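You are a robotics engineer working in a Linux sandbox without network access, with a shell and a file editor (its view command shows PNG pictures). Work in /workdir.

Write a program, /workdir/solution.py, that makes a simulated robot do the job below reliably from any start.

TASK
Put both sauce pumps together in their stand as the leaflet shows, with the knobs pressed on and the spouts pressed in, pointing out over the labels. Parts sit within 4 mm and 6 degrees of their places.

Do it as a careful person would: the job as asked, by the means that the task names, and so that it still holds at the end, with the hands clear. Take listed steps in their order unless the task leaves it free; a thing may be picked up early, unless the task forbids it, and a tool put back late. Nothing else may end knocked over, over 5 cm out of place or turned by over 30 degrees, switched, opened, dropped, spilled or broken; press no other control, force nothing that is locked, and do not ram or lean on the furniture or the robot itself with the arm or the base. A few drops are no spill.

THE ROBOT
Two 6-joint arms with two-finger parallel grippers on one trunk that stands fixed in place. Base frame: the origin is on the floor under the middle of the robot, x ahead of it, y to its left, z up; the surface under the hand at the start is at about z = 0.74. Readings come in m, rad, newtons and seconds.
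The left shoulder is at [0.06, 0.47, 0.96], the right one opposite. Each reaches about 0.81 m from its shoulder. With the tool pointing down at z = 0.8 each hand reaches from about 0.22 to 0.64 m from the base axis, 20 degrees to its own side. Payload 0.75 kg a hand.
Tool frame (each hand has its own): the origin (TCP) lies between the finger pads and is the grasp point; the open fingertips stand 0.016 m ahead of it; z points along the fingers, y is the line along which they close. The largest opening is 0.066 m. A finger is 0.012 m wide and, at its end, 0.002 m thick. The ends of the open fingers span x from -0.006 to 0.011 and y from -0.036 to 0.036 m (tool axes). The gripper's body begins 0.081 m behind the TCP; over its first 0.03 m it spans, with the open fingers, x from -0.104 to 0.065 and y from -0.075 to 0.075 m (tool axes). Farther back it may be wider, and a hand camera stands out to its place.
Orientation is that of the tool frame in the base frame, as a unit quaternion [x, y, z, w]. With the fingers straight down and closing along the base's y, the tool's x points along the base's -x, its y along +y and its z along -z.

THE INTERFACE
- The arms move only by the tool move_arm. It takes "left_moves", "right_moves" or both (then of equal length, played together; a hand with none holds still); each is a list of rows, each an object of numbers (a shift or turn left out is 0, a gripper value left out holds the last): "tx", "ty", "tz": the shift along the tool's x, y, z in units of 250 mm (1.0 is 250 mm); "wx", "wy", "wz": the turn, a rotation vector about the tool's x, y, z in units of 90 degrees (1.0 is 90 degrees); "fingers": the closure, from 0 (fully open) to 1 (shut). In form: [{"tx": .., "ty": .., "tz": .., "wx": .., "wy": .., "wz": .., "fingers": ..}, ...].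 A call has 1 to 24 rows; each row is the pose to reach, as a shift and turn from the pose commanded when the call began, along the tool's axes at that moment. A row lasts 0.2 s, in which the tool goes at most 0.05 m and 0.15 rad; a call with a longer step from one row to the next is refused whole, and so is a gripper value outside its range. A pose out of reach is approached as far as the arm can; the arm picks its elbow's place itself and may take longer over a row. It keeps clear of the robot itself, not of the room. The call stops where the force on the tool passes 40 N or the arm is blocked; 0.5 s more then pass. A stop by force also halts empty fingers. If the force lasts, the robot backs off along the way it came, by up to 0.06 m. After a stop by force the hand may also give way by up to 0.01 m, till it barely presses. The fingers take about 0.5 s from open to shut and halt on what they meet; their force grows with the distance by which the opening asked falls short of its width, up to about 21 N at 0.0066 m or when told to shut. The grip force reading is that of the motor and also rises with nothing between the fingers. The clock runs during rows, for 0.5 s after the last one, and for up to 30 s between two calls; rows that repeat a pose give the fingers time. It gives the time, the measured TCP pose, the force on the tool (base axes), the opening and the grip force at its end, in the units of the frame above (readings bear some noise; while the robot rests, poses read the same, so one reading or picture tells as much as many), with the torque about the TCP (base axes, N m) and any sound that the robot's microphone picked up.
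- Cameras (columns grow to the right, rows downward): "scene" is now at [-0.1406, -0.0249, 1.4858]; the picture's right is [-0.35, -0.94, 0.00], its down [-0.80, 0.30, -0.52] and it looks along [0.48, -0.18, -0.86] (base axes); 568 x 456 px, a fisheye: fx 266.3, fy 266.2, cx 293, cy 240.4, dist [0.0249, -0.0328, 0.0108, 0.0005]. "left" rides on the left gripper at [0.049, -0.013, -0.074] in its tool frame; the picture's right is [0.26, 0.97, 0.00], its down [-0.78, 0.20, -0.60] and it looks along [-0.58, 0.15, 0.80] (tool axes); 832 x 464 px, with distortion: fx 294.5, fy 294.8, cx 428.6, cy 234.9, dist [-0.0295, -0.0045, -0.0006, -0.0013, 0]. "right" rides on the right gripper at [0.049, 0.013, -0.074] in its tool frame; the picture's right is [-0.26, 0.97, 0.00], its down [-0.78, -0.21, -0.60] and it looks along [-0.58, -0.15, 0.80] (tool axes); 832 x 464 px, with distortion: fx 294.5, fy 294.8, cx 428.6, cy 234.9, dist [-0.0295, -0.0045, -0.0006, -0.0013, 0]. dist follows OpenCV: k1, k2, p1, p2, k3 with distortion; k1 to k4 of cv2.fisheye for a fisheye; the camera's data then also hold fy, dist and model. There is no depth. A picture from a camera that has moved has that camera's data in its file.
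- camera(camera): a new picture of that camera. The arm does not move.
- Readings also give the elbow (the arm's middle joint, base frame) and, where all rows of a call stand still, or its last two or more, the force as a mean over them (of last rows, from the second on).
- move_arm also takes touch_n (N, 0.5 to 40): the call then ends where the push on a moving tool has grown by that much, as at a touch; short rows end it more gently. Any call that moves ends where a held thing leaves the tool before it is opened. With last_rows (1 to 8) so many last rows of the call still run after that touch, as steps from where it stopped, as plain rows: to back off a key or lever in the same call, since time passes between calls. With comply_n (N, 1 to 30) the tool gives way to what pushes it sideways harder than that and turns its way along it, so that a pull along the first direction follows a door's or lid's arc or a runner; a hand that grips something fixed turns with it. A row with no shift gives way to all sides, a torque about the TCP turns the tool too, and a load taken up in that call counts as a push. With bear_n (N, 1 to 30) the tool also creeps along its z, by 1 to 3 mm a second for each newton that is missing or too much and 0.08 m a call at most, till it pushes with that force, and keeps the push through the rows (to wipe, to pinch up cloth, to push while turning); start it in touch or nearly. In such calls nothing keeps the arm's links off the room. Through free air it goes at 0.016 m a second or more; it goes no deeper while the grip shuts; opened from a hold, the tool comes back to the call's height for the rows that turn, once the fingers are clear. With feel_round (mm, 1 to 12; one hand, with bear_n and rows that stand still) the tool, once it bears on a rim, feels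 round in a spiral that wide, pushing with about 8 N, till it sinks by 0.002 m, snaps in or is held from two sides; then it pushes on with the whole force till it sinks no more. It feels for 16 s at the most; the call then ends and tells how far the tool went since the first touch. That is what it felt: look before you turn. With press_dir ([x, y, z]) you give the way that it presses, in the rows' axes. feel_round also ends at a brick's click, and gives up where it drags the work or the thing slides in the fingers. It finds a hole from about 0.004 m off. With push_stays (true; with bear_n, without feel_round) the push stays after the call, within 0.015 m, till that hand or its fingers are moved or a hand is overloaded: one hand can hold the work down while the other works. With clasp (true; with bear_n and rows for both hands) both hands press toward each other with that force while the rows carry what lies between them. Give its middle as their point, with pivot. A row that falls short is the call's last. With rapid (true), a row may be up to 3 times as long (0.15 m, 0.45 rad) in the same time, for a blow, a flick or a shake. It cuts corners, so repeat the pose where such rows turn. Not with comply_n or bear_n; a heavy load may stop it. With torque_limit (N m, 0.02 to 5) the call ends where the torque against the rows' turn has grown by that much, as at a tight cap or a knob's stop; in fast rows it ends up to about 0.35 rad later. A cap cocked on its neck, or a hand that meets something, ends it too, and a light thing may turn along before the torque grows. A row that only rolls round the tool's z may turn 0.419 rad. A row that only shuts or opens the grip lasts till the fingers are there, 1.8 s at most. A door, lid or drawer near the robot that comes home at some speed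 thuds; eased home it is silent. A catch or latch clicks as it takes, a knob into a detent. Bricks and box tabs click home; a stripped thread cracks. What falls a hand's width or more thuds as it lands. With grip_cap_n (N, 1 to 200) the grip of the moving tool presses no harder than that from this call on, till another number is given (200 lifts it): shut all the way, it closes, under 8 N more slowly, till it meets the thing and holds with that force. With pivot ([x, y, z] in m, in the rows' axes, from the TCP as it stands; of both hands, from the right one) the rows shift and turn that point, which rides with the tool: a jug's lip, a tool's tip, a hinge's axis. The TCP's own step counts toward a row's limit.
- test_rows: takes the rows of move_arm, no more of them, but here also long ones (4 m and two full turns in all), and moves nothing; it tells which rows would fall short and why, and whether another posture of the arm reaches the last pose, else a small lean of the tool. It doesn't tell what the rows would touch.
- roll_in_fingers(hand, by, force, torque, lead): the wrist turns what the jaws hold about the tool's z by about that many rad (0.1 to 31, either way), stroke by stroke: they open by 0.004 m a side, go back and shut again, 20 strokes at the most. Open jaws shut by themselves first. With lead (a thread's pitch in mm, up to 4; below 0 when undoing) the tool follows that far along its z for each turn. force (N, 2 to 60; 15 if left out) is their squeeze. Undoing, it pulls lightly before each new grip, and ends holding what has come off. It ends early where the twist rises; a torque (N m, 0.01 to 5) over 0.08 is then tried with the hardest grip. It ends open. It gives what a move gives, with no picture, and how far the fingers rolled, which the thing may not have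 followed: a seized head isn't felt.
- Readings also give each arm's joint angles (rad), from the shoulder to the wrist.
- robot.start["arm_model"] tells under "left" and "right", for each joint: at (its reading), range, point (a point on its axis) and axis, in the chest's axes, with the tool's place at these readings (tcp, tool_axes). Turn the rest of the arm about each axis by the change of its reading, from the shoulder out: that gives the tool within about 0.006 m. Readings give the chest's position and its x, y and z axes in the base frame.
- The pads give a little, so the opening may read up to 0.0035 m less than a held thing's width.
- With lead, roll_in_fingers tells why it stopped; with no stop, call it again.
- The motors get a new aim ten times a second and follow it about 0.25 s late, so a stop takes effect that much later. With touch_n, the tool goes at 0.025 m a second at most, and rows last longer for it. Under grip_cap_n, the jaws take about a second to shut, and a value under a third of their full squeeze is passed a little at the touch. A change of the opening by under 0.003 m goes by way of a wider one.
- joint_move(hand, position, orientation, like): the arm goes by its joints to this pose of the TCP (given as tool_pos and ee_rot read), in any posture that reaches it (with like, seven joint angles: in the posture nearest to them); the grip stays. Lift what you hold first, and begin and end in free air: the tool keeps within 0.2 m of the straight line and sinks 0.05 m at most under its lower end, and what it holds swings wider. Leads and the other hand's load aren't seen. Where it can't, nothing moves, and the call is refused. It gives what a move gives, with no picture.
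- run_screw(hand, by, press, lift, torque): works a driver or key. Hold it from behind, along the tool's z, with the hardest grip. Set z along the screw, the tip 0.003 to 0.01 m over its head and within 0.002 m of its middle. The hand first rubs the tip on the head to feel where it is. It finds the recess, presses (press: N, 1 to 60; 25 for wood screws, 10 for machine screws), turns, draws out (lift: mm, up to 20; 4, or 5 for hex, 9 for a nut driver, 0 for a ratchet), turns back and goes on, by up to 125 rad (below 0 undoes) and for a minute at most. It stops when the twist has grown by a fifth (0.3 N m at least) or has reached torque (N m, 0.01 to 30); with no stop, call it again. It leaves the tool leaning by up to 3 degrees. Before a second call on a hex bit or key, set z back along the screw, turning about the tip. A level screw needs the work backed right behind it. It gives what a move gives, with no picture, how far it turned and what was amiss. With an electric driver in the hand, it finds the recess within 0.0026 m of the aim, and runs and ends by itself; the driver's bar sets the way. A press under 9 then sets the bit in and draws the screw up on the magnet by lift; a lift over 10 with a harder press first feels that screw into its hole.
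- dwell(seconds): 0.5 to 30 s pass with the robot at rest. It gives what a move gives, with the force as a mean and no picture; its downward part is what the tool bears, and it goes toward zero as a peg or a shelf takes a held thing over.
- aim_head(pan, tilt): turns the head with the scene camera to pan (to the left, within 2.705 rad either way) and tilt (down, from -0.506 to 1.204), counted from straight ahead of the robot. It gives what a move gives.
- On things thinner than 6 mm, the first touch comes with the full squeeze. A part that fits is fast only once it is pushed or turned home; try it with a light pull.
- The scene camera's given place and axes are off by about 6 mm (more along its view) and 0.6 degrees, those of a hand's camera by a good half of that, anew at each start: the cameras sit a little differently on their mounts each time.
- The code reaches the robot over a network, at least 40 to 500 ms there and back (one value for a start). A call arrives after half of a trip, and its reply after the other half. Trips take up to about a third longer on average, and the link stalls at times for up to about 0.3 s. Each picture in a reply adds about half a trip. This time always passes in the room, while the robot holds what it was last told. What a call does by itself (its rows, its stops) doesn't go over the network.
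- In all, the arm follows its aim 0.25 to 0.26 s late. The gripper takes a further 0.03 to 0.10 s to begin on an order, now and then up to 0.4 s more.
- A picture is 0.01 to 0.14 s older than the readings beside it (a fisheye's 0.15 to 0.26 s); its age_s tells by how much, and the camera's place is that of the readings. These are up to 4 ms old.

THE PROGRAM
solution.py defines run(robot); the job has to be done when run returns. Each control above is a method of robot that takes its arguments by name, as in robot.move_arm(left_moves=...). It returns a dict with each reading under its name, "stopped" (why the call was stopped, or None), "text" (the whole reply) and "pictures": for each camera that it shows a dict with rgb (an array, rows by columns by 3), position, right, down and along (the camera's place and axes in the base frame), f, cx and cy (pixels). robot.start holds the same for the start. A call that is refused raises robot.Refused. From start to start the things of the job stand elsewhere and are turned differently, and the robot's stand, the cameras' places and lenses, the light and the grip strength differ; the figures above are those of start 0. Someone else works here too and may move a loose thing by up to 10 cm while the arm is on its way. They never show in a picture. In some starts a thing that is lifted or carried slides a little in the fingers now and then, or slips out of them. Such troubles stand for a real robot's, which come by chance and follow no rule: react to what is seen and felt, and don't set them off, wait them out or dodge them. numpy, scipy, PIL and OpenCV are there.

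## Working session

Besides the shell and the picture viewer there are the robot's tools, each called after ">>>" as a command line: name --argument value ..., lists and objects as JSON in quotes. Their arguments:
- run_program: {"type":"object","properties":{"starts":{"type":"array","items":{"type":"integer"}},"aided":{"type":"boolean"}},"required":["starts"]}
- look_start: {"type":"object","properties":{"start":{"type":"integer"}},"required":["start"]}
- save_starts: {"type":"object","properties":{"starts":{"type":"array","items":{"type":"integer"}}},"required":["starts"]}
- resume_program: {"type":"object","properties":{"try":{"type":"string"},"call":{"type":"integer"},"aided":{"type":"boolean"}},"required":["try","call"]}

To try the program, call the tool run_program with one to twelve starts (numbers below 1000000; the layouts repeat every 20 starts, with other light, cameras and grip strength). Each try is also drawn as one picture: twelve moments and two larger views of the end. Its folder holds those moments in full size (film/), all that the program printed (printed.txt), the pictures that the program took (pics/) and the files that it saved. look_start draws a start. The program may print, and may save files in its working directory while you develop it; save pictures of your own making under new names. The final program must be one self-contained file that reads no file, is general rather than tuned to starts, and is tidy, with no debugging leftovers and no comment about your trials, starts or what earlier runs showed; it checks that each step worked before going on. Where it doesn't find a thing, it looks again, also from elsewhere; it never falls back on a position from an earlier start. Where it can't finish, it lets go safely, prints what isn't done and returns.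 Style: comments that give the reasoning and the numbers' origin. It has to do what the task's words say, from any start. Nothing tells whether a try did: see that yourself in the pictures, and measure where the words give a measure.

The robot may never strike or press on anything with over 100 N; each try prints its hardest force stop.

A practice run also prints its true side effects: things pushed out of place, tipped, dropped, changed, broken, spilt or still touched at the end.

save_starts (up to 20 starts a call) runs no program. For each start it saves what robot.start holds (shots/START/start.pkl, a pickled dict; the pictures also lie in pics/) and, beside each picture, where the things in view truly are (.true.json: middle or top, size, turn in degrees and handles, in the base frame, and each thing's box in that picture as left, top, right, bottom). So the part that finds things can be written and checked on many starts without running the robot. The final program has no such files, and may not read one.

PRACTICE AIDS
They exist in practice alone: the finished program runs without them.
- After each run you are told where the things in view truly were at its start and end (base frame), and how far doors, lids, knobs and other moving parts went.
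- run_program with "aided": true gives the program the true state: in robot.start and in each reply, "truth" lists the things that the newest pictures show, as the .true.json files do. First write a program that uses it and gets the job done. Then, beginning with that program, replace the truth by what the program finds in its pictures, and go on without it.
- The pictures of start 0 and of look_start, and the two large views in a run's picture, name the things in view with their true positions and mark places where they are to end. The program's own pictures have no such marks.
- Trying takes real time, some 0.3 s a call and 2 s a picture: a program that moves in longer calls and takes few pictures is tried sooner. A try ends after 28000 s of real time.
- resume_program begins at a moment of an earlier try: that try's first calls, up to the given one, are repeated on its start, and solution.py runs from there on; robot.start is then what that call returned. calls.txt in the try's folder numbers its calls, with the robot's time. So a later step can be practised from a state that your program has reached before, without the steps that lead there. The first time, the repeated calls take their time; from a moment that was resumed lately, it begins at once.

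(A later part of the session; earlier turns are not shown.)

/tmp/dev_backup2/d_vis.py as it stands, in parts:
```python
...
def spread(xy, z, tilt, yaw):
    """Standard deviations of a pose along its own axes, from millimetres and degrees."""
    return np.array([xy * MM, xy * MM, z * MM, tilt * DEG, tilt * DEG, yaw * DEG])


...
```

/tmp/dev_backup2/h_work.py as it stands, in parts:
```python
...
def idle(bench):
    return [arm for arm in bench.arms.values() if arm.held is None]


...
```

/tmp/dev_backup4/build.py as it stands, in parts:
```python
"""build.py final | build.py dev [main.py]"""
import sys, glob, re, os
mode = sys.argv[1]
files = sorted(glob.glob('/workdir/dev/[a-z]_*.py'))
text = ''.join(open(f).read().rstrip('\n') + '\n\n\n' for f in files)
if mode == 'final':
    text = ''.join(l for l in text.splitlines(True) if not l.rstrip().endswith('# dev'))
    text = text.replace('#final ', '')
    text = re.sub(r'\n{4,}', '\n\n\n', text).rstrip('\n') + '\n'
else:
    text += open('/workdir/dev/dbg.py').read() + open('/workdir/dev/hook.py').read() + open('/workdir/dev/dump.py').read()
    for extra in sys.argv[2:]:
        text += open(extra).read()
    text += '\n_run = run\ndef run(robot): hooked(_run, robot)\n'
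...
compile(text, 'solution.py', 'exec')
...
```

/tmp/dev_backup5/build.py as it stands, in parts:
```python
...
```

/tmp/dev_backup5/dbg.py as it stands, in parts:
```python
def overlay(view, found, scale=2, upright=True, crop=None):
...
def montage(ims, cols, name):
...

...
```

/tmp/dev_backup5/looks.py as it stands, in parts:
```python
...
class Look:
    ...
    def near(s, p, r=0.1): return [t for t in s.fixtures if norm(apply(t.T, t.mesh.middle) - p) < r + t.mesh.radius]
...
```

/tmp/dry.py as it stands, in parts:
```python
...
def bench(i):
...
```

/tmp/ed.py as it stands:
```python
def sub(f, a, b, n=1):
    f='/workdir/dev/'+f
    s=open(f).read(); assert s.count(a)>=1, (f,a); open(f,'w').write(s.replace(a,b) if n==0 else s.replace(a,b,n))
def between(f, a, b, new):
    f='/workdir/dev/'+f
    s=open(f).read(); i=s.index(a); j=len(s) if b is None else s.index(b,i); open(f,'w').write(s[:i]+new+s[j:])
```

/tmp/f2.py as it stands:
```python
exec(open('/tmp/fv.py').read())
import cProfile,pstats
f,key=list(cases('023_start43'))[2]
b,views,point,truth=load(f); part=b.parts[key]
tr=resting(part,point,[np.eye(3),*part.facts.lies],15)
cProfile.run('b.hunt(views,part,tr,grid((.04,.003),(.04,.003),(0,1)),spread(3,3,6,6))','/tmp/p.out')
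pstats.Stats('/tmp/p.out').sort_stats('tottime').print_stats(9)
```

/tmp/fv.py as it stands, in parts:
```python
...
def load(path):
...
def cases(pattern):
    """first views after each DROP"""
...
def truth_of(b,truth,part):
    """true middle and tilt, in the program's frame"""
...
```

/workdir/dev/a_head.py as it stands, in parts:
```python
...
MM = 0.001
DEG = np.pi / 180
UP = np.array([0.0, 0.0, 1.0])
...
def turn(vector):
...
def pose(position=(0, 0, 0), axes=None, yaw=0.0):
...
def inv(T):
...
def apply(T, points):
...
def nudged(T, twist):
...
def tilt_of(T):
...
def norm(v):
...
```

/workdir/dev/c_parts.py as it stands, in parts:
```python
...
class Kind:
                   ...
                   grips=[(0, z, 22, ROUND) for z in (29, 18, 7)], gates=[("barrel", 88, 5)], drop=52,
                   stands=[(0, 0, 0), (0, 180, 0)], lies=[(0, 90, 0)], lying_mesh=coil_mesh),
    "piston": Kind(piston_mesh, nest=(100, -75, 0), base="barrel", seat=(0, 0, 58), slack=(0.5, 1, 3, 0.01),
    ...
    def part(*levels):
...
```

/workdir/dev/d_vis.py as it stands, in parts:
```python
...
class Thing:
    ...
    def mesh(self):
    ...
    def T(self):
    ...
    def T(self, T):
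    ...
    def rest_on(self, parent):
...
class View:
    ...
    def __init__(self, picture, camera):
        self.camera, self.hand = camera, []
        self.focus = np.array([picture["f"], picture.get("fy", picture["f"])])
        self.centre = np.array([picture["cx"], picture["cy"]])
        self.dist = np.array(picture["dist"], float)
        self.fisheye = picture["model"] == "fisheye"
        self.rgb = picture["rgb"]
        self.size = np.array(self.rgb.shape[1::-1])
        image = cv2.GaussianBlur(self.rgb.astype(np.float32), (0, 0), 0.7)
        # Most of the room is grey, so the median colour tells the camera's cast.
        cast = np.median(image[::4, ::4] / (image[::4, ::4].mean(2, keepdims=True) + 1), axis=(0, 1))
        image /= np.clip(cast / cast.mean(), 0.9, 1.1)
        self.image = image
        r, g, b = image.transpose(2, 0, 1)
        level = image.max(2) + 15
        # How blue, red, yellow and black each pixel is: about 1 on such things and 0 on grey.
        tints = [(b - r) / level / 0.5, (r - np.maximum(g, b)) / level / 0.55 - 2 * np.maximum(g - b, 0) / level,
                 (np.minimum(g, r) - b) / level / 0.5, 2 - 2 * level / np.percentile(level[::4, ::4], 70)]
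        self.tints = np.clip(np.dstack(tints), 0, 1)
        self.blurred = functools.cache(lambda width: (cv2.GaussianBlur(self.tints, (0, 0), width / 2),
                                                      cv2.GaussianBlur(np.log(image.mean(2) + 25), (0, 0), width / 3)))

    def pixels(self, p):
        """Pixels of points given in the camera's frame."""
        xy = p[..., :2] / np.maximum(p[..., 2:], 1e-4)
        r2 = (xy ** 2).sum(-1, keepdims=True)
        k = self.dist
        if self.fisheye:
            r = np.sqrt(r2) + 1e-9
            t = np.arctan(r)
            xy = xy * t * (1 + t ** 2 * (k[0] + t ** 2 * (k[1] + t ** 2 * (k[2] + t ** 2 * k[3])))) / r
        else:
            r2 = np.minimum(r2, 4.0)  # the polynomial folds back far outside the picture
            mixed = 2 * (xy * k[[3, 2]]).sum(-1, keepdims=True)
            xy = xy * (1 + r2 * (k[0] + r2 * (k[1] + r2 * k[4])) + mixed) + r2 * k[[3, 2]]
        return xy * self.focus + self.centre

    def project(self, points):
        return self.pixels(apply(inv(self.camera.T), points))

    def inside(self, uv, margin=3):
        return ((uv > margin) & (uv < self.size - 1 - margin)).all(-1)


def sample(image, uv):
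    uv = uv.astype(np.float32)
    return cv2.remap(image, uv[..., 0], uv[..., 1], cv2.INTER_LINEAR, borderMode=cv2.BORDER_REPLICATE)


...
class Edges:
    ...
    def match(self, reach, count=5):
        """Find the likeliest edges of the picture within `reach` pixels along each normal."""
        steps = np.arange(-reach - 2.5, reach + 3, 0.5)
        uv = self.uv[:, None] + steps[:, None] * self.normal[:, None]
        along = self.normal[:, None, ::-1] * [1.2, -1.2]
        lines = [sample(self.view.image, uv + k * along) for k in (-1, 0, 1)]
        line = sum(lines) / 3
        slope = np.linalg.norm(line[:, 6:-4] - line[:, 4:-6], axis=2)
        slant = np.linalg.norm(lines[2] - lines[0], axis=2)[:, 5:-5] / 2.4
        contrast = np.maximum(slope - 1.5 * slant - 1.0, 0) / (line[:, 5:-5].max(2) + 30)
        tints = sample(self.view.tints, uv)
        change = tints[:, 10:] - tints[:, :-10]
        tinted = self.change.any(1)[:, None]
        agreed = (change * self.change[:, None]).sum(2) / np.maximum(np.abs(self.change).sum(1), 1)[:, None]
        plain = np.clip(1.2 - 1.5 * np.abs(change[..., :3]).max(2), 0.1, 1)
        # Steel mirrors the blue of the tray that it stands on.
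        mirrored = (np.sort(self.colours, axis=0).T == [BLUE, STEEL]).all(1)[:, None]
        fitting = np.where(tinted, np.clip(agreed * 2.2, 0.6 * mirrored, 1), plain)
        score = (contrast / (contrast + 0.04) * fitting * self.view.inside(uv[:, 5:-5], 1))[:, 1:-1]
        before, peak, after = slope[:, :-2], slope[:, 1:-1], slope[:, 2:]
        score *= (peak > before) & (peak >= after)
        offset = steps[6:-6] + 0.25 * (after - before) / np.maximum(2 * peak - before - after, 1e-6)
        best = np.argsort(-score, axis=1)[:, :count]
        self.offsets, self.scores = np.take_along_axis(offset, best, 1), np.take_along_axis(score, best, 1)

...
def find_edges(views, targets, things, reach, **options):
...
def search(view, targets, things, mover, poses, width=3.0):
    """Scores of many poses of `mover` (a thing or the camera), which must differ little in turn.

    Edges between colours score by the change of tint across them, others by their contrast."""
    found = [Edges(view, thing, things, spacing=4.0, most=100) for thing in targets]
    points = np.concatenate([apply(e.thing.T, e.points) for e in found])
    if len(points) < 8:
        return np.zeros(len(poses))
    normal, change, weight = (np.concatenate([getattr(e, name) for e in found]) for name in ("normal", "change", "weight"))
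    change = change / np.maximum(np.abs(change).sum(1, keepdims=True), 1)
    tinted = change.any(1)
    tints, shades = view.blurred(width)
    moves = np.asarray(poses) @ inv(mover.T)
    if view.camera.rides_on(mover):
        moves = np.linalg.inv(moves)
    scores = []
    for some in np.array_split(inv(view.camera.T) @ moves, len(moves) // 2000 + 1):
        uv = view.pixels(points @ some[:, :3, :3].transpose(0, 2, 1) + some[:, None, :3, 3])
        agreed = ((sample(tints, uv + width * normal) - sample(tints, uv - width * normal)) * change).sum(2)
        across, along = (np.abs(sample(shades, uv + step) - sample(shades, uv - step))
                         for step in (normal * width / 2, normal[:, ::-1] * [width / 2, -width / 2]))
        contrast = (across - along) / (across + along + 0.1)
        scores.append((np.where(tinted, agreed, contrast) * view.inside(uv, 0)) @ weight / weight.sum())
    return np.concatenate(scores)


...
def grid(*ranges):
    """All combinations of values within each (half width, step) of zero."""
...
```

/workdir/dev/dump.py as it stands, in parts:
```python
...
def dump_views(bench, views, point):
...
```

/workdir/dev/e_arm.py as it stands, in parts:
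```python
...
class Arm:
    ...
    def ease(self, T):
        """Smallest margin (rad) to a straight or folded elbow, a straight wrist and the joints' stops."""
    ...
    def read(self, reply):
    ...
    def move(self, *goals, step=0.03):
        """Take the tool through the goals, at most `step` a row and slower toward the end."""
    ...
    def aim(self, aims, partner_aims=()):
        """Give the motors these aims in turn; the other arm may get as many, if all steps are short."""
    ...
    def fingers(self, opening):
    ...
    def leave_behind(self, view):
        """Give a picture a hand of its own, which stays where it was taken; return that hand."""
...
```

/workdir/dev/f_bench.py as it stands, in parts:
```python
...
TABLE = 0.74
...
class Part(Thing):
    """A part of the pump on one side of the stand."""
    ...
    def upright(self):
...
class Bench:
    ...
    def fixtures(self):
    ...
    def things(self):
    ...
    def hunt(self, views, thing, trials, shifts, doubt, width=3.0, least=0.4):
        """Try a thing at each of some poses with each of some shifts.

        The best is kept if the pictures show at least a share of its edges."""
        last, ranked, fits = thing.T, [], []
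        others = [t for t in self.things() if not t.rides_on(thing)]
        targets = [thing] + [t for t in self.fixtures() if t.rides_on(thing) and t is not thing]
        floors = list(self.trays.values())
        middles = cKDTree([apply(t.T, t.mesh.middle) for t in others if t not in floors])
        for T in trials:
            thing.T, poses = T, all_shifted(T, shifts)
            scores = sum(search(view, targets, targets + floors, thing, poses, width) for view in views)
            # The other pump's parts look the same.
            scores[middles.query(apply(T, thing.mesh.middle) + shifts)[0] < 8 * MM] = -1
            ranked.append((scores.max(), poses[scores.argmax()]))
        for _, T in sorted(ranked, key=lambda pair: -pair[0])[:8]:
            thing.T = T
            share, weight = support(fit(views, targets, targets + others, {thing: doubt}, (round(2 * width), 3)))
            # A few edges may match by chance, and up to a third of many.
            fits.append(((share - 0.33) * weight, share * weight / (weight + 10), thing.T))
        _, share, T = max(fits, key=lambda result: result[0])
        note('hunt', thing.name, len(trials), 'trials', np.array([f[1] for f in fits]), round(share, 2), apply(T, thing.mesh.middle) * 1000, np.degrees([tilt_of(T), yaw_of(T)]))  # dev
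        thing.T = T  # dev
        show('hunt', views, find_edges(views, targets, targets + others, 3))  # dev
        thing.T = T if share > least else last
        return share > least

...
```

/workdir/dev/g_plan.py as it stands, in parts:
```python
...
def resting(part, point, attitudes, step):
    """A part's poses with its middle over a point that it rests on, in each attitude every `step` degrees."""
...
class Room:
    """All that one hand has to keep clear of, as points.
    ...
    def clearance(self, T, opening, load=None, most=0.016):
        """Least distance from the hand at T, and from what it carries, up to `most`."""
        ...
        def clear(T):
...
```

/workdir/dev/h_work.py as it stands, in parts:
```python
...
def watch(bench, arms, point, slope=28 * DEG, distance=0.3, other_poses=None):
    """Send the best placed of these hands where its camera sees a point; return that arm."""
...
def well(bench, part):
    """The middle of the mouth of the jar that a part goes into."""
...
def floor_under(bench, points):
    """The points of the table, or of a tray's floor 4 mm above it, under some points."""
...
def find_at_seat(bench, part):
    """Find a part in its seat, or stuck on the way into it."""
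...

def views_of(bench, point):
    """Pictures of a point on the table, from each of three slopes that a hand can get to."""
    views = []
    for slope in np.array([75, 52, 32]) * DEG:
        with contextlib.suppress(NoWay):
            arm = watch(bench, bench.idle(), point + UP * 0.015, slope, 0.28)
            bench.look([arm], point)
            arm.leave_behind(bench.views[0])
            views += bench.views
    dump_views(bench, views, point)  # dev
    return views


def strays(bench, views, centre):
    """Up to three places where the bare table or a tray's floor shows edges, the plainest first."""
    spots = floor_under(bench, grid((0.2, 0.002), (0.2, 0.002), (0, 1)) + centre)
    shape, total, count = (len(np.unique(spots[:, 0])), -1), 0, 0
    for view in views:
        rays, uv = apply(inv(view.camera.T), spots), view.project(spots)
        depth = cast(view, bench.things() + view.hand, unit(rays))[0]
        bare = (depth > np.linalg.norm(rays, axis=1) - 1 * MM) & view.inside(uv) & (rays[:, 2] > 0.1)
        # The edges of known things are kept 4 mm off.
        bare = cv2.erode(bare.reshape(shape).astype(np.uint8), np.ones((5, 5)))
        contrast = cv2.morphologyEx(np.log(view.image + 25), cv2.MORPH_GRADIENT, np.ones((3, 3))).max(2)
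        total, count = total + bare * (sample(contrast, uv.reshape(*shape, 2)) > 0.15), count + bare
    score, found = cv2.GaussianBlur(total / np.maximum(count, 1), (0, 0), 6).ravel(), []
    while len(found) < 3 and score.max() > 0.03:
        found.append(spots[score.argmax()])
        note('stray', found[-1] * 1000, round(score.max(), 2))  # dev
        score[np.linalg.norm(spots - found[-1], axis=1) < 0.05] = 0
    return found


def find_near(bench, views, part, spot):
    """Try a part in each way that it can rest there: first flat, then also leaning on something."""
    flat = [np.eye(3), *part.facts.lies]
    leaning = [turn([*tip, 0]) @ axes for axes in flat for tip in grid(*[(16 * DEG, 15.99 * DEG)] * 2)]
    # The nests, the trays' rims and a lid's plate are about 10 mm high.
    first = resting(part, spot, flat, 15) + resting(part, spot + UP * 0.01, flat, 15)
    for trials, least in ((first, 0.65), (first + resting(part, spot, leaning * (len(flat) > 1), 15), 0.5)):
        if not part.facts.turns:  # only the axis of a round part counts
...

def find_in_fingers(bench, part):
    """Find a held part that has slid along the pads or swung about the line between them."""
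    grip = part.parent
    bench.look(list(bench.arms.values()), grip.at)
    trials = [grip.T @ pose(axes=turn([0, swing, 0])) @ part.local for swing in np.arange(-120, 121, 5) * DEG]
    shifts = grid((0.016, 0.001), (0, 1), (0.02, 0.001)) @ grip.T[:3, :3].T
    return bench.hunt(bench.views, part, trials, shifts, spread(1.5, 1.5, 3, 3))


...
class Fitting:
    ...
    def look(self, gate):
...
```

```bash
cd /workdir; export OMP_NUM_THREADS=1; python - <<'E'
import sys; sys.path.insert(0,'/tmp')
from ed import *
D='d_vis.py'
between(D,'    def pixels(self, p):','    def project(','''    def pixels(self, p):
        """Pixels of points given in the camera's frame."""
        depth = np.maximum(p[..., 2], 1e-4)
        x, y = p[..., 0] / depth, p[..., 1] / depth
        r2, k = x * x + y * y, self.dist
        if self.fisheye:
            r = np.sqrt(r2) + 1e-9
            t = np.arctan(r)
            scale = t * (1 + t ** 2 * (k[0] + t ** 2 * (k[1] + t ** 2 * (k[2] + t ** 2 * k[3])))) / r
            x, y = x * scale, y * scale
        else:
            r2 = np.minimum(r2, 4.0)  # the polynomial folds back far outside the picture
            scale = 1 + r2 * (k[0] + r2 * (k[1] + r2 * k[4])) + 2 * (x * k[3] + y * k[2])
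            x, y = x * scale + r2 * k[3], y * scale + r2 * k[2]
        return np.stack([x * self.focus[0] + self.centre[0], y * self.focus[1] + self.centre[1]], -1)

''')
sub(D,'''        return ((uv > margin) & (uv < self.size - 1 - margin)).all(-1)''','''        within = (uv > margin) & (uv < self.size - 1 - margin)
        return within[..., 0] & within[..., 1]''')
sub(D,'''        agreed = ((sample(tints, uv + width * normal) - sample(tints, uv - width * normal)) * change).sum(2)''','''        agreed = np.einsum("ijk,jk->ij", sample(tints, uv + width * normal) - sample(tints, uv - width * normal), change)''')
E
python /tmp/f2.py | grep -v "^$" | cut -c1-130 | tail -13 | head -9
cat > /tmp/f3.py <<'E'
exec(open('/tmp/fv.py').read())
if os.environ.get('X'): exec(open(os.environ['X']).read())
LAST=[0]
def note(*a):
    LAST[0]=a
    if V: print('    ',*a)
k0,k1=map(int,sys.argv[2].split(',')) if len(sys.argv)>2 else (0,1)
for n,(f,key) in enumerate(cases(sys.argv[1])):
    if n%k1!=k0: continue
    b,views,point,truth=load(f); part=b.parts[key]; c,tilt=truth_of(b,truth,part); t0=time.time(); part.parent=None
    flat=[np.eye(3),*part.facts.lies]
    trials=[T for s in grid((.08,.0799),(.08,.0799),(0,1)) for lift in (0,.01) for T in resting(part,floor_under(b,point+s)+UP*lift,flat,15)]
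    if not part.facts.turns: trials={(T[:3,2:].round(3)+0.0).tobytes():T for T in trials}.values()
    b.hunt(views,part,trials,grid((.04,.003),(.04,.003),(0,1)),spread(3,3,6,6),least=0)
    print(n,f[23:-4],key[0],len(views),'true tilt',tilt,'| %.0f'%(tilt_of(part.T)/DEG),np.round((apply(part.T,part.mesh.middle)-c)*1000),LAST[0][4],LAST[0][5],'%.0fs'%(time.time()-t0),flush=True)
E
(python /tmp/f3.py '023*' 0,2 > /tmp/o0 2>&1 & python /tmp/f3.py '023*' 1,2 > /tmp/o1 2>&1; wait) & sleep 560; cat /tmp/o0 /tmp/o1 | sort -n
```

```text
         386201 function calls (379801 primitive calls) in 6.549 seconds
   Ordered by: internal time
   List reduced from 247 to 9 due to restriction <9>
   ncalls  tottime  percall  cumtime  percall filename:lineno(function)
     1500    1.351    0.001    1.351    0.001 {remap}
      216    0.709    0.003    4.841    0.022 <string>:262(search)
      267    0.688    0.003    1.611    0.006 <string>:97(cast)
     2721    0.567    0.000    0.687    0.000 <string>:68(pixels)
     5529    0.368    0.000    0.368    0.000 {method 'nonzero' of 'numpy.ndarray' objects}
0 43/views0055 lid 3 true tilt 0 | 2 [ 2. -1.  1.] [0.71 0.65 0.69 0.6  0.27 0.7  0.64 0.44] 0.71 283s
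1 43/views0086 spout 3 true tilt 6 | 6 [ 4. -1. -1.] [0.7  0.28 0.37 0.19 0.21 0.12 0.31 0.2 ] 0.7 128s
2 43/views0167 spout 3 true tilt 92 | 91 [1. 1. 0.] [0.38 0.35 0.24 0.19 0.22 0.22 0.22 0.22] 0.38 92s
3 43/views0186 spring 3 true tilt 0 | 3 [-0.  0. -1.] [0.75 0.45 0.12 0.29 0.34 0.26 0.15 0.26] 0.75 54s
5 43/views0223 barrel 2 true tilt 0 | 0 [-4.  1. -0.] [0.35 0.37 0.71 0.69 0.08 0.36 0.31 0.11] 0.71 38s
7 43/views0281 piston 2 true tilt 0 | 0 [-1.  1.  0.] [0.72 0.44 0.22 0.16 0.32 0.31 0.19 0.23] 0.72 30s
9 44/views0125 barrel 2 true tilt 0 | 0 [-2.  1.  0.] [0.04 0.71 0.1  0.02 0.35 0.1  0.11 0.07] 0.71 32s
11 44/views0173 knob 3 true tilt 180 | 179 [ 0. -1. -1.] [0.79 0.48 0.2  0.41 0.48 0.24 0.42 0.36] 0.79 60s
13 44/views0239 spout 3 true tilt 1 | 0 [ 1. -0. -1.] [0.75 0.15 0.21 0.46 0.16 0.16 0.11 0.16] 0.75 101s
15 44/views0321 ball 3 true tilt 139 | 2 [-1.  0. -0.] [0.81 0.25 0.22 0.29 0.78 0.38 0.   0.  ] 0.81 2s
17 53/views0078 spout 3 true tilt 110 | 96 [ 1. -2. -4.] [0.25 0.25 0.31 0.21 0.25 0.2  0.12 0.11] 0.31 106s
```

```bash
cd /workdir; export OMP_NUM_THREADS=1; cat /tmp/o0 /tmp/o1 | sort -n | awk '$1>17 || ($1>3 && $1%2==0)'; pkill -f f3.py; cat > /tmp/f4.py <<'E'
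exec(open('/tmp/fv.py').read())
def note(*a): print(*a)
ims=[]; C=list(cases(sys.argv[1]))
for n in map(int,sys.argv[2:]):
    f,key=C[n]; b,views,point,truth=load(f); part=b.parts[key]; c,tilt=truth_of(b,truth,part); part.parent=None
    flat=[np.eye(3),*part.facts.lies]
    lean=[turn([*tip,0])@axes for axes in part.facts.lies for tip in grid(*[(16*DEG,15.99*DEG)]*2)]
    for att in (flat,lean):
        trials=resting(part,floor_under(b,c),att,15)
        b.hunt(views,part,trials,grid((.012,.002),(.012,.002),(0,1)),spread(3,3,6,6),least=0)
        found=find_edges(views,[part],[part]+[t for t in b.things() if t is not part],3)
        for v in views:
            u=v.project(c); u=v.size-1-u; ims.append(overlay(v,found,2.6,crop=(u[0]-45,u[1]-45,u[0]+45,u[1]+45)))
montage(ims,6,'/tmp/m.png')
E
python /tmp/f4.py '023*' 2 17 20
```

```text
hunt spout of the red pump 72 trials [0.54 0.3  0.22 0.27 0.24 0.23 0.2  0.21] 0.54 [545.72 195.76 749.7 ] [ 92.96 -40.27]
hunt spout of the red pump 432 trials [0.54 0.3  0.33 0.32 0.36 0.36 0.22 0.38] 0.54 [545.72 195.76 749.7 ] [ 92.96 -40.27]
hunt spout of the yellow pump 72 trials [0.36 0.23 0.21 0.32 0.23 0.24 0.2  0.18] 0.36 [ 533.26 -346.69  752.99] [ 93.51 -29.08]
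hunt spout of the yellow pump 432 trials [0.45 0.36 0.27 0.29 0.23 0.27 0.28 0.23] 0.45 [ 533.77 -345.03  753.87] [114.46 -25.1 ]
hunt spring of the yellow pump 48 trials [0.56 0.54 0.36 0.32 0.36 0.28 0.15 0.15] 0.56 [ 506.7  -291.67  754.4 ] [91.16  3.39]
hunt spring of the yellow pump 216 trials [0.55 0.54 0.59 0.59 0.54 0.51 0.36 0.35] 0.59 [ 506.7  -291.6   754.53] [90.91 13.69]
```

View /tmp/m.png

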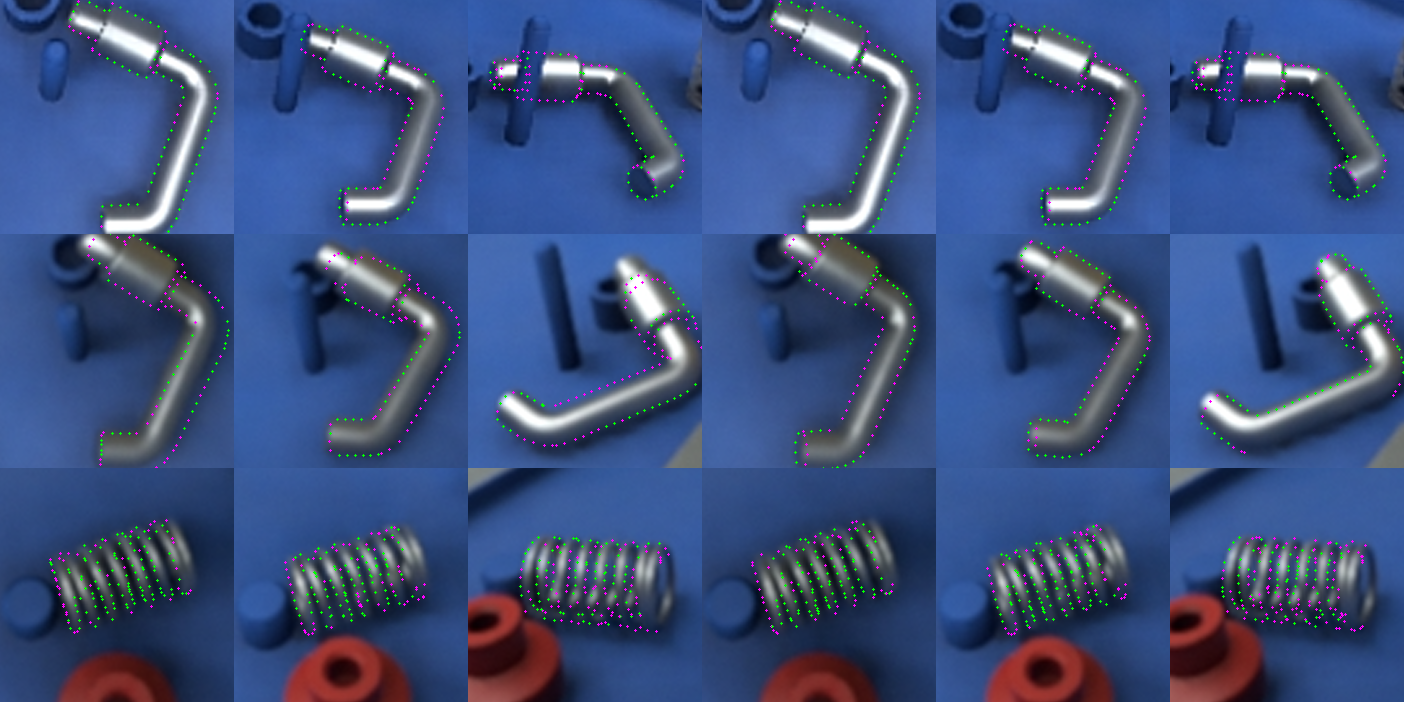

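```bash
cd /workdir; export OMP_NUM_THREADS=1; cat > /tmp/f5.py <<'E'
"""null: hunt for a phantom where all things are known"""
exec(open('/tmp/fv.py').read())
if os.environ.get('X'): exec(open(os.environ['X']).read())
LAST=[0]
def note(*a): LAST[0]=a
C=list(cases('023*')); k0=int(sys.argv[1])
for n in ((0,8,16),(16,24,8))[k0]:
  for kind in (('spout','ball','barrel','knob'),('spring','piston','lid'))[k0]:
    f,key=C[n]; b,views,point,truth=load(f); real=b.parts[key]; real.parent=real.tray; real.local=pose(real.facts.nest*[1,1 if real.tray.name.startswith('left') else -1,1]*MM); real.lost=False
    part=Part(kind,key[1],real.tray); part.parent=None; t0=time.time()
    flat=[np.eye(3),*part.facts.lies]
    trials=[T for s in grid((.08,.0799),(.08,.0799),(0,1)) for T in resting(part,floor_under(b,point+s),flat,15)]
    if not part.facts.turns: trials={(T[:3,2:].round(3)+0.0).tobytes():T for T in trials}.values()
    b.hunt(views,part,trials,grid((.04,.004),(.04,.004),(0,1)),spread(3,3,6,6),least=0)
    c=apply(part.T,part.mesh.middle); near=min(b.parts.values(),key=lambda p:norm(apply(p.T,p.mesh.middle)-c))
    print(n,kind,LAST[0][4],LAST[0][5],np.round((c-real.tray.at)*1000),near.kind,round(norm(apply(near.T,near.mesh.middle)-c)*1000),'%.0fs'%(time.time()-t0),flush=True)
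E
python /tmp/f5.py 0 > /tmp/o0 2>&1 & python /tmp/f5.py 1 > /tmp/o1 2>&1; wait; cat /tmp/o0 /tmp/o1
```

```text
0 spout [0.24 0.39 0.21 0.51 0.16 0.12 0.05 0.19] 0.51 [ 67. -71.   7.] jar 47 37s
0 ball [0.25 0.05 0.29 0.19 0.   0.   0.19 0.  ] 0.25 [ 48. -52.   8.] jar 60 2s
0 barrel [0.16 0.16 0.07 0.16 0.11 0.18 0.06 0.1 ] 0.16 [ 57. -58.  45.] jar 35 16s
0 knob [0.09 0.03 0.11 0.15 0.18 0.04 0.25 0.12] 0.25 [ 53. -58.  13.] jar 52 22s
8 spout [0.22 0.17 0.33 0.2  0.17 0.1  0.05 0.12] 0.33 [-38.  73.   7.] lid 23 36s
8 ball [0.23 0.41 0.14 0.06 0.   0.12 0.25 0.  ] 0.41 [-22.  54.   8.] lid 44 1s
8 barrel [0.3  0.25 0.09 0.1  0.1  0.08 0.06 0.07] 0.3 [-61.  62.  16.] lid 14 16s
8 knob [0.02 0.2  0.17 0.12 0.11 0.06 0.17 0.12] 0.2 [51. 63. 15.] jar 48 22s
16 spout [0.17 0.17 0.2  0.19 0.15 0.11 0.24 0.14] 0.24 [-166.  -62.   24.] ball 58 35s
16 ball [0.39 0.   0.   0.   0.   0.14 0.   0.03] 0.39 [-40. -73.   8.] spring 12 1s
16 barrel [0.1  0.08 0.1  0.07 0.08 0.09 0.12 0.08] 0.12 [-135.    0.   16.] knob 36 16s
16 knob [0.34 0.28 0.17 0.21 0.11 0.14 0.1  0.18] 0.34 [-96. -12.  11.] knob 6 22s
16 spring [0.16 0.11 0.13 0.12 0.1  0.07 0.15 0.12] 0.11 [-27. -79.  16.] spring 9 20s
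16 piston [0.09 0.04 0.09 0.09 0.02 0.05 0.03 0.02] 0.09 [ -8. -84.  13.] spring 29 13s
16 lid [0.22 0.29 0.   0.01 0.   0.01 0.25 0.24] 0.29 [-194.  -35.   12.] ball 94 72s
24 spring [0.28 0.35 0.1  0.08 0.11 0.06 0.14 0.13] 0.35 [ 95. -73.  18.] piston 23 19s
24 piston [0.24 0.41 0.32 0.   0.09 0.1  0.02 0.21] 0.41 [123. -90.   7.] piston 43 13s
24 lid [0.58 0.06 0.49 0.1  0.03 0.03 0.14 0.1 ] 0.58 [-65.  76.  13.] lid 6 72s
8 spring [0.06 0.   0.11 0.11 0.08 0.05 0.1  0.06] 0.0 [-615. -299. -726.] ball 894 19s
8 piston [0.   0.26 0.09 0.18 0.14 0.14 0.03 0.  ] 0.09 [80. 62. 10.] jar 40 14s
8 lid [0.43 0.69 0.07 0.17 0.08 0.14 0.11 0.5 ] 0.69 [-68.  75.  12.] lid 8 73s
```

```bash
cd /workdir; export OMP_NUM_THREADS=1; grep -n "inside(" dev/[a-h]_*.py | cut -c1-140; python - <<'E'
import sys; sys.path.insert(0,'/tmp')
from ed import *
D='d_vis.py'; H='h_work.py'
between(D,'    def inside(self','def sample(','''    def inside(self, uv):
        return self.usable[tuple(uv[..., k].clip(0, self.size[k] - 1).astype(int) for k in (1, 0))]

    def blank(self, points):
        """Leave out the picture within 3 pixels of these points."""
        uv = self.project(points)
        u, v = uv[self.inside(uv)].round().astype(int).T
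        marks = np.zeros(self.usable.shape, np.uint8)
        marks[v, u] = 1
        self.usable &= cv2.dilate(marks, cv2.getStructuringElement(cv2.MORPH_ELLIPSE, (7, 7))) == 0


''')
sub(D,'''        self.size = np.array(self.rgb.shape[1::-1])
''','''        self.size = np.array(self.rgb.shape[1::-1])
        self.usable = np.pad(np.ones(self.size[::-1] - 4, bool), 2)
''')
sub(D,'self.view.inside(uv[:, 5:-5], 1)','self.view.inside(uv[:, 5:-5])')
sub(D,'view.inside(uv, 0)','view.inside(uv)')
between(H,'def views_of(','def find_in_fingers(','''def views_of(bench, point):
    """Pictures of a point from each of three slopes that a hand can get to, with known things left out."""
    views = []
    for slope in np.array([75, 52, 32]) * DEG:
        with contextlib.suppress(NoWay):
            arm = watch(bench, bench.idle(), point + UP * 0.015, slope, 0.28)
            bench.look([arm], point)
            arm.leave_behind(bench.views[0])
            views += bench.views
    dump_views(bench, views, point)  # dev
    return views


def blank_known(bench, views):
    known = np.concatenate([apply(t.T, t.mesh.cloud) for t in bench.fixtures()])
    for view in views:
        view.blank(known[known[:, 2] > TABLE + 5 * MM])


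def find_near(bench, views, part, centre, reach):
    """Try a part in each way that it can rest, in tiles of 80 mm: within one, it shows much the same edges."""
    tiles = floor_under(bench, centre + grid((reach, 0.0799), (reach, 0.0799), (0, 1)))
    trials = [T for tile in tiles for T in resting(part, tile, [np.eye(3), *part.facts.lies], 15)]
    # It may also stand on a nest, a rim or a lid, which are about 10 mm high.
    trials += [T for tile in tiles for T in resting(part, tile + UP * 0.01, [np.eye(3)], 15)]
    if not part.facts.turns:  # only the axis of a round part counts
        trials = {(T[:3, 2:].round(3) + 0.0).tobytes(): T for T in trials}.values()
    doubt = spread(3, 3, 6, 6)
    if not bench.hunt(views, part, trials, grid((0.04, 0.004), (0.04, 0.004), (0, 1)), doubt, least=0.2):
        return False
    # A part that lies may lean on something, and a round one may lie end for end.
    middle = pose(apply(part.T, part.mesh.middle))
    tips = grid(*[(12 * DEG * (not part.upright()), 11.99 * DEG)] * 3)
    trials = [nudged(middle, np.r_[0, 0, 0, tip]) @ inv(middle) @ part.T for tip in tips]
    return bench.hunt(views, part, trials, grid(*[(6 * MM, 1.49 * MM)] * 3), doubt, least=0.4)


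def find_part(bench, part):
    """Find a part that has slipped or been moved: near where it was, then all over the table."""
    last = floor_under(bench, apply(part.T, part.mesh.middle))
    middle = (bench.trays["left"].at + bench.trays["right"].at) / 2
    if norm((last - well(bench, part))[:2]) < 0.06 and find_at_seat(bench, part):
        return True
    part.rest_on(None)
    for centre in (last, part.tray.at, middle - [0.15, 0, 0], middle, 2 * middle - part.tray.at):
        views = views_of(bench, centre)
        blank_known(bench, views)
        if views and any(find_near(bench, views, part, centre, reach) for reach in (0, 0.08)):
            part.doubt = spread(2, 1, 2, 3)
            return True
    return False


''')
E
cat > /tmp/f3.py <<'E'
exec(open('/tmp/fv.py').read())
if os.environ.get('X'): exec(open(os.environ['X']).read())
LAST=[]
def note(*a):
    LAST.append(a)
    if V: print('    ',*a)
k0,k1=map(int,sys.argv[2].split(',')) if len(sys.argv)>2 else (0,1)
for n,(f,key) in enumerate(cases(sys.argv[1])):
    if n%k1!=k0: continue
    b,views,point,truth=load(f); part=b.parts[key]; c,tilt=truth_of(b,truth,part); t0=time.time(); part.parent=None; LAST.clear()
    blank_known(b,views); ok=any(find_near(b,views,part,point,r) for r in (0,.08))
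    print(n,f[23:-4],key[0],len(views),ok,'true tilt',tilt,'| %.0f'%(tilt_of(part.T)/DEG),np.round((apply(part.T,part.mesh.middle)-c)*1000),[l[5] for l in LAST],'%.0fs'%(time.time()-t0),flush=True)
E
python /tmp/f3.py '023*' 0,2 > /tmp/o0 2>&1 & python /tmp/f3.py '023*' 1,2 > /tmp/o1 2>&1; wait; cat /tmp/o0 /tmp/o1 | sort -n | sed 's/np.float64//g'
```

```text
dev/d_vis.py:87:    def inside(self, uv, margin=3):
dev/d_vis.py:143:        keep = (p[:, 2] > 0.4 * np.linalg.norm(p, axis=1)) & view.inside(view.pixels(p))
dev/d_vis.py:185:        score = (contrast / (contrast + 0.04) * fitting * self.view.inside(uv[:, 5:-5], 1))[:, 1:-1]
dev/d_vis.py:284:        scores.append((np.where(tinted, agreed, contrast) * view.inside(uv, 0)) @ weight / weight.sum())
dev/h_work.py:134:        bare = (depth > np.linalg.norm(rays, axis=1) - 1 * MM) & view.inside(uv) & (rays[:, 2] > 0.1)
0 43/views0055 lid 3 True true tilt 0 | 2 [ 2. -1.  1.] [(0.71), (0.71)] 12s
1 43/views0086 spout 3 True true tilt 6 | 6 [ 4. -1. -1.] [(0.46), (0.62)] 6s
2 43/views0167 spout 3 True true tilt 92 | 94 [-0.  1. -0.] [(0.4), (0.53)] 9s
3 43/views0186 spring 3 True true tilt 0 | 3 [-0.  0. -2.] [(0.73), (0.72)] 4s
4 43/views0205 lid 3 True true tilt 0 | 0 [-4.  0. -1.] [(0.78), (0.78)] 13s
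5 43/views0223 barrel 2 True true tilt 0 | 0 [-3.  1. -1.] [(0.71), (0.71)] 2s
6 43/views0250 ball 3 False true tilt 26 | 2 [ 4. -0. 48.] [(0.0), (0.1)] 2s
7 43/views0281 piston 2 True true tilt 0 | 1 [-1.  1.  0.] [(0.71), (0.75)] 2s
8 44/views0078 spout 3 True true tilt 1 | 0 [-0. -0. -1.] [(0.71), (0.7)] 6s
9 44/views0125 barrel 2 True true tilt 0 | 0 [-2.  0.  0.] [(0.73), (0.73)] 2s
10 44/views0149 barrel 3 True true tilt 0 | 0 [ 1. -1. -1.] [(0.66), (0.66)] 3s
11 44/views0173 knob 3 True true tilt 180 | 48 [ 2. -2. -4.] [(0.47), (0.47)] 7s
12 44/views0197 piston 2 True true tilt 0 | 1 [-1.  1.  0.] [(0.79), (0.78)] 2s
13 44/views0239 spout 3 True true tilt 1 | 0 [ 1. -0. -1.] [(0.79), (0.78)] 6s
14 44/views0295 ball 3 True true tilt 38 | 4 [-1. -2.  4.] [(0.36), (0.59)] 1s
15 44/views0321 ball 3 True true tilt 139 | 5 [-1.  0. -0.] [(0.07), (0.8), (0.82)] 2s
16 53/views0058 ball 3 False true tilt 51 | 1 [ 3. 74. -9.] [(0.0), (0.33), (0.0)] 2s
17 53/views0078 spout 3 True true tilt 110 | 107 [ 1. -2. -1.] [(0.43), (0.44)] 9s
18 53/views0115 barrel 2 True true tilt 0 | 0 [-4.  2. -0.] [(0.71), (0.72)] 2s
19 53/views0143 knob 3 True true tilt 180 | 179 [ 2. -1. -1.] [(0.74), (0.73)] 7s
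20 53/views0175 spring 3 True true tilt 90 | 91 [ 4.  0. -1.] [(0.57), (0.56)] 8s
21 53/views0288 piston 2 True true tilt 0 | 0 [ 1. -0.  1.] [(0.72), (0.72)] 2s
22 53/views0345 spring 3 True true tilt 0 | 2 [ 1. -1. -1.] [(0.74), (0.74)] 4s
23 53/views0369 barrel 3 True true tilt 0 | 0 [ 4. -0. -0.] [(0.53), (0.54)] 4s
24 58/views0096 spout 3 True true tilt 1 | 1 [ 1.  0. -2.] [(0.76), (0.75)] 6s
25 58/views0210 piston 2 True true tilt 103 | 103 [ 4.  0. -1.] [(0.64), (0.79)] 3s
26 58/views0291 spring 3 True true tilt 90 | 90 [0. 1. 0.] [(0.41), (0.53)] 8s
```

```bash
cd /workdir; export OMP_NUM_THREADS=1; python - <<'E'
import sys; sys.path.insert(0,'/tmp')
from ed import *
H='h_work.py'
between(H,'def blank_known(','def find_near(','''def blank_known(bench, views):
    known = [apply(t.T, t.mesh.cloud) for t in bench.fixtures() if t not in bench.trays.values()]
    for view in views:
        view.blank(np.concatenate(known))


''')
sub(H,'def find_near(bench, views, part, centre, reach):','def find_near(bench, views, part, centre, reach, least):')
sub(H,"    # A part that lies may lean on something, and a round one may lie end for end.\n","    # A part that lies may lean on something.\n")
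sub(H,'doubt, least=0.4)','doubt, least=least)')
sub(H,'''        if views and any(find_near(bench, views, part, centre, reach) for reach in (0, 0.08)):''','''        # A fair match close by may be only a corner of the part, so it takes a good one to look no farther.
        if views and (find_near(bench, views, part, centre, 0, 0.6) or find_near(bench, views, part, centre, 0.08, 0.4)):''')
E
sed -i 's/ok=any(find_near(b,views,part,point,r) for r in (0,.08))/ok=find_near(b,views,part,point,0,.6) or find_near(b,views,part,point,.08,.4)/' /tmp/f3.py
sed -i 's/    b.hunt(views,part,trials/    blank_known(b,views); b.hunt(views,part,trials/' /tmp/f5.py
(python /tmp/f3.py '023*' 0,2; python /tmp/f5.py 0) > /tmp/o0 2>&1 & (python /tmp/f3.py '023*' 1,2;  python /tmp/f5.py 1) > /tmp/o1 2>&1; wait; cat /tmp/o0 /tmp/o1 | grep views | sort -n | sed 's/np.float64//g' | grep "ball\|knob\|tilt [91][0-9]\|False"; cat /tmp/o0 /tmp/o1 | grep -v views | sed 's/\[[^]]*\]//'
```

```text
2 43/views0167 spout 3 True true tilt 92 | 94 [-0.  1. -0.] [(0.4), (0.52), (0.4), (0.52)] 46s
6 43/views0250 ball 3 True true tilt 26 | 1 [ 0. -0. -1.] [(0.69), (0.7)] 1s
11 44/views0173 knob 3 True true tilt 180 | 180 [ 0. -1. -1.] [(0.47), (0.47), (0.79), (0.8)] 28s
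14 44/views0295 ball 3 True true tilt 38 | 2 [-0. -1. -1.] [(0.53), (0.56), (0.53), (0.56)] 2s
15 44/views0321 ball 3 True true tilt 139 | 5 [-1.  0. -0.] [(0.0), (0.8), (0.82)] 2s
16 53/views0058 ball 3 True true tilt 51 | 1 [-3. -0. -0.] [(0.67), (0.68)] 1s
17 53/views0078 spout 3 True true tilt 110 | 108 [ 1. -2. -0.] [(0.42), (0.44), (0.42), (0.44)] 45s
19 53/views0143 knob 3 True true tilt 180 | 178 [ 2. -2. -0.] [(0.74), (0.76)] 7s
20 53/views0175 spring 3 True true tilt 90 | 90 [ 4.  0. -1.] [(0.57), (0.56), (0.57), (0.61)] 29s
25 58/views0210 piston 2 True true tilt 103 | 103 [ 4.  0. -1.] [(0.78), (0.78)] 4s
26 58/views0291 spring 3 False true tilt 90 | 2 [20. 40. 16.] [(0.41), (0.53), (0.24), (0.23)] 24s
0 spout  0.37 [-22. -72.   5.] lid 34 27s
0 ball  0.32 [-97. -54.   6.] lid 49 1s
0 barrel  0.21 [-14. -56.  13.] lid 46 14s
0 knob  0.28 [-42. -75.  13.] lid 14 18s
8 spout  0.1 [-45.  72.   9.] lid 16 22s
8 ball  0.0 [-690. -299. -726.] ball 935 1s
8 barrel  0.13 [ -0. -72.  16.] spring 35 10s
8 knob  0.0 [-680. -231. -732.] ball 949 15s
16 spout  0.24 [-165.  -35.   20.] ball 69 26s
16 ball  0.05 [-106.   -1.    8.] knob 9 1s
16 barrel  0.28 [-178.  -57.    9.] ball 71 14s
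16 knob  0.04 [-106.   -1.   14.] knob 9 17s
16 spring  0.06 [-174.  -53.   13.] ball 68 15s
16 piston  0.01 [-105. -177.    7.] ball 102 11s
16 lid  0.26 [-194.  -35.   12.] ball 94 60s
24 spring  0.0 [ 40. -75.  18.] piston 63 11s
24 piston  0.0 [112.  81.  10.] jar 46 9s
24 lid  0.36 [-66.  70.  14.] lid 9 49s
8 spring  0.0 [-80.  77.  18.] lid 21 13s
8 piston  0.0 [123.  77.  10.] jar 54 9s
8 lid  0.19 [-77.  73.  13.] lid 17 50s
```

```bash
cd /workdir; export OMP_NUM_THREADS=1; python - <<'E'
import sys; sys.path.insert(0,'/tmp')
from ed import *
sub('f_bench.py','key=lambda pair: -pair[0])[:8]:','key=lambda pair: -pair[0])[:8 + len(ranked) // 25]:')
H='h_work.py'
between(H,'def views_of(','def find_near(','''def views_of(bench, point):
    """Pictures of a point from each of three slopes that a hand can get to.

    The stand and the known parts are left out of them, as their edges would pass for a lost part's."""
    views = []
    for slope in np.array([75, 52, 32]) * DEG:
        with contextlib.suppress(NoWay):
            arm = watch(bench, bench.idle(), point + UP * 0.015, slope, 0.28)
            bench.look([arm], point)
            arm.leave_behind(bench.views[0])
            views += bench.views
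    dump_views(bench, views, point)  # dev
    for view in views:
        view.blank([t for t in bench.fixtures() if t not in bench.trays.values()])
    return views


''')
sub(H,'        blank_known(bench, views)\n','')
sub('d_vis.py','''    def blank(self, points):
        """Leave out the picture within 3 pixels of these points."""
        uv = self.project(points)''','''    def blank(self, things):
        """Leave out the picture within 3 pixels of these things."""
        uv = self.project(np.concatenate([apply(t.T, t.mesh.cloud) for t in things]))''')
open('/tmp/fv.py','a').write('''def blank_known(b,views):
    for v in views: v.blank([t for t in b.fixtures() if t not in b.trays.values()])
''')
E
V=1 python /tmp/f3.py '023*' 26,99 | cut -c1-220; python dev/build.py dev /tmp/drop.py
```

```text
     hunt spring of the red pump 26 trials [0.23 0.4  0.37 0.2  0.29 0.31 0.38 0.41 0.34] 0.41 [569.65 172.31 754.85] [  89.71 -151.26]
     hunt spring of the red pump 27 trials [0.51 0.53 0.38 0.5  0.38 0.41 0.38 0.45 0.46] 0.53 [571.28 171.09 755.51] [ 89.79 -40.86]
     hunt spring of the red pump 234 trials [0.24 0.08 0.16 0.14 0.05 0.15 0.04 0.14 0.23 0.17 0.23 0.34 0.36 0.2  0.32 0.37 0.08] 0.37 [568.96 172.75 755.81] [87.15 80.3 ]
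     hunt spring of the red pump 27 trials [0.28 0.42 0.38 0.29 0.44 0.39 0.38 0.29 0.3 ] 0.44 [572.6  171.32 755.51] [75.29 76.95]
26 58/views0291 spring 3 True true tilt 90 | 75 [2. 1. 0.] [np.float64(0.41), np.float64(0.53), np.float64(0.37), np.float64(0.44)] 32s
2181 lines
```

```bash
cd /workdir; export OMP_NUM_THREADS=1; python - <<'E'
import sys; sys.path.insert(0,'/tmp')
from ed import *
H='h_work.py'
between(H,'    trials = [T for tile in tiles for T in resting(part, tile, [np.eye(3), *part','    doubt = spread(3, 3, 6, 6)','''    # It may also stand on a nest, a rim or a lid, which are about 10 mm high.
    ways = [(0.01, np.eye(3))] + [(0, axes) for axes in (np.eye(3), *part.facts.lies)]
    trials = [T for tile in tiles for height, axes in ways
              for T in resting(part, tile + UP * height, [axes], 15 if part.facts.turns or abs(axes[2, 2]) < 0.99 else 360)]
''')
sub('c_parts.py','lies=[(0, 90, 0)], lying_mesh','lies=[(0, 90, 0), (90, 0, 0)], lying_mesh')
E
V=1 python /tmp/f3.py '023*' 26,99 | cut -c1-220 | tail -2
cat > /tmp/drop.py <<'E'


_travel = travel
RNG = [None]; DROPPED = set(); PROB = 0.25; PICK = None; TIP = 0.22
def travel(bench, arm, goal):
    part = arm.held
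    if RNG[0] is None: RNG[0] = np.random.default_rng(int(bench.robot.start['pictures']['scene']['rgb'].sum()) + 1)
    rng = RNG[0]
    if part is not None and part.name not in DROPPED:
        DROPPED.add(part.name)
        if rng.random() < (PROB if PICK is None else PICK.get(part.kind, 0)):
            for _ in range(20):
                a = rng.uniform(0, 6.28); tip = TIP * rng.uniform(.5, 1.5) * (part.kind != 'jar')
                T = nudged(arm.tool.T, np.r_[rng.normal(0, .006, 2), rng.uniform(0.003, .02), tip * np.cos(a), tip * np.sin(a), 0])
                if arm.ease(T) > 0 and Room(bench, arm).clearance(T, arm.gap, part) > 5 * MM:
                    arm.move(T); break
            note('DROP', part.name, part.at * 1000, 'tilt', round(tilt_of(part.T) / DEG))
            arm.held = None; arm.fingers(arm.gap + 0.008); arm.aim([arm.q] * 3)
            arm.held = part; arm.fingers(0)
    _travel(bench, arm, goal)
E
python dev/build.py dev /tmp/drop.py
```

```text
     hunt spring of the red pump 27 trials [0.53 0.4  0.49 0.55 0.42 0.54 0.4  0.4  0.52] 0.54 [570.65 170.72 755.61] [ 88.88 141.39]
26 58/views0291 spring 3 True true tilt 90 | 89 [-0.  0.  0.] [np.float64(0.47), np.float64(0.54), np.float64(0.48), np.float64(0.54)] 46s
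2180 lines
```

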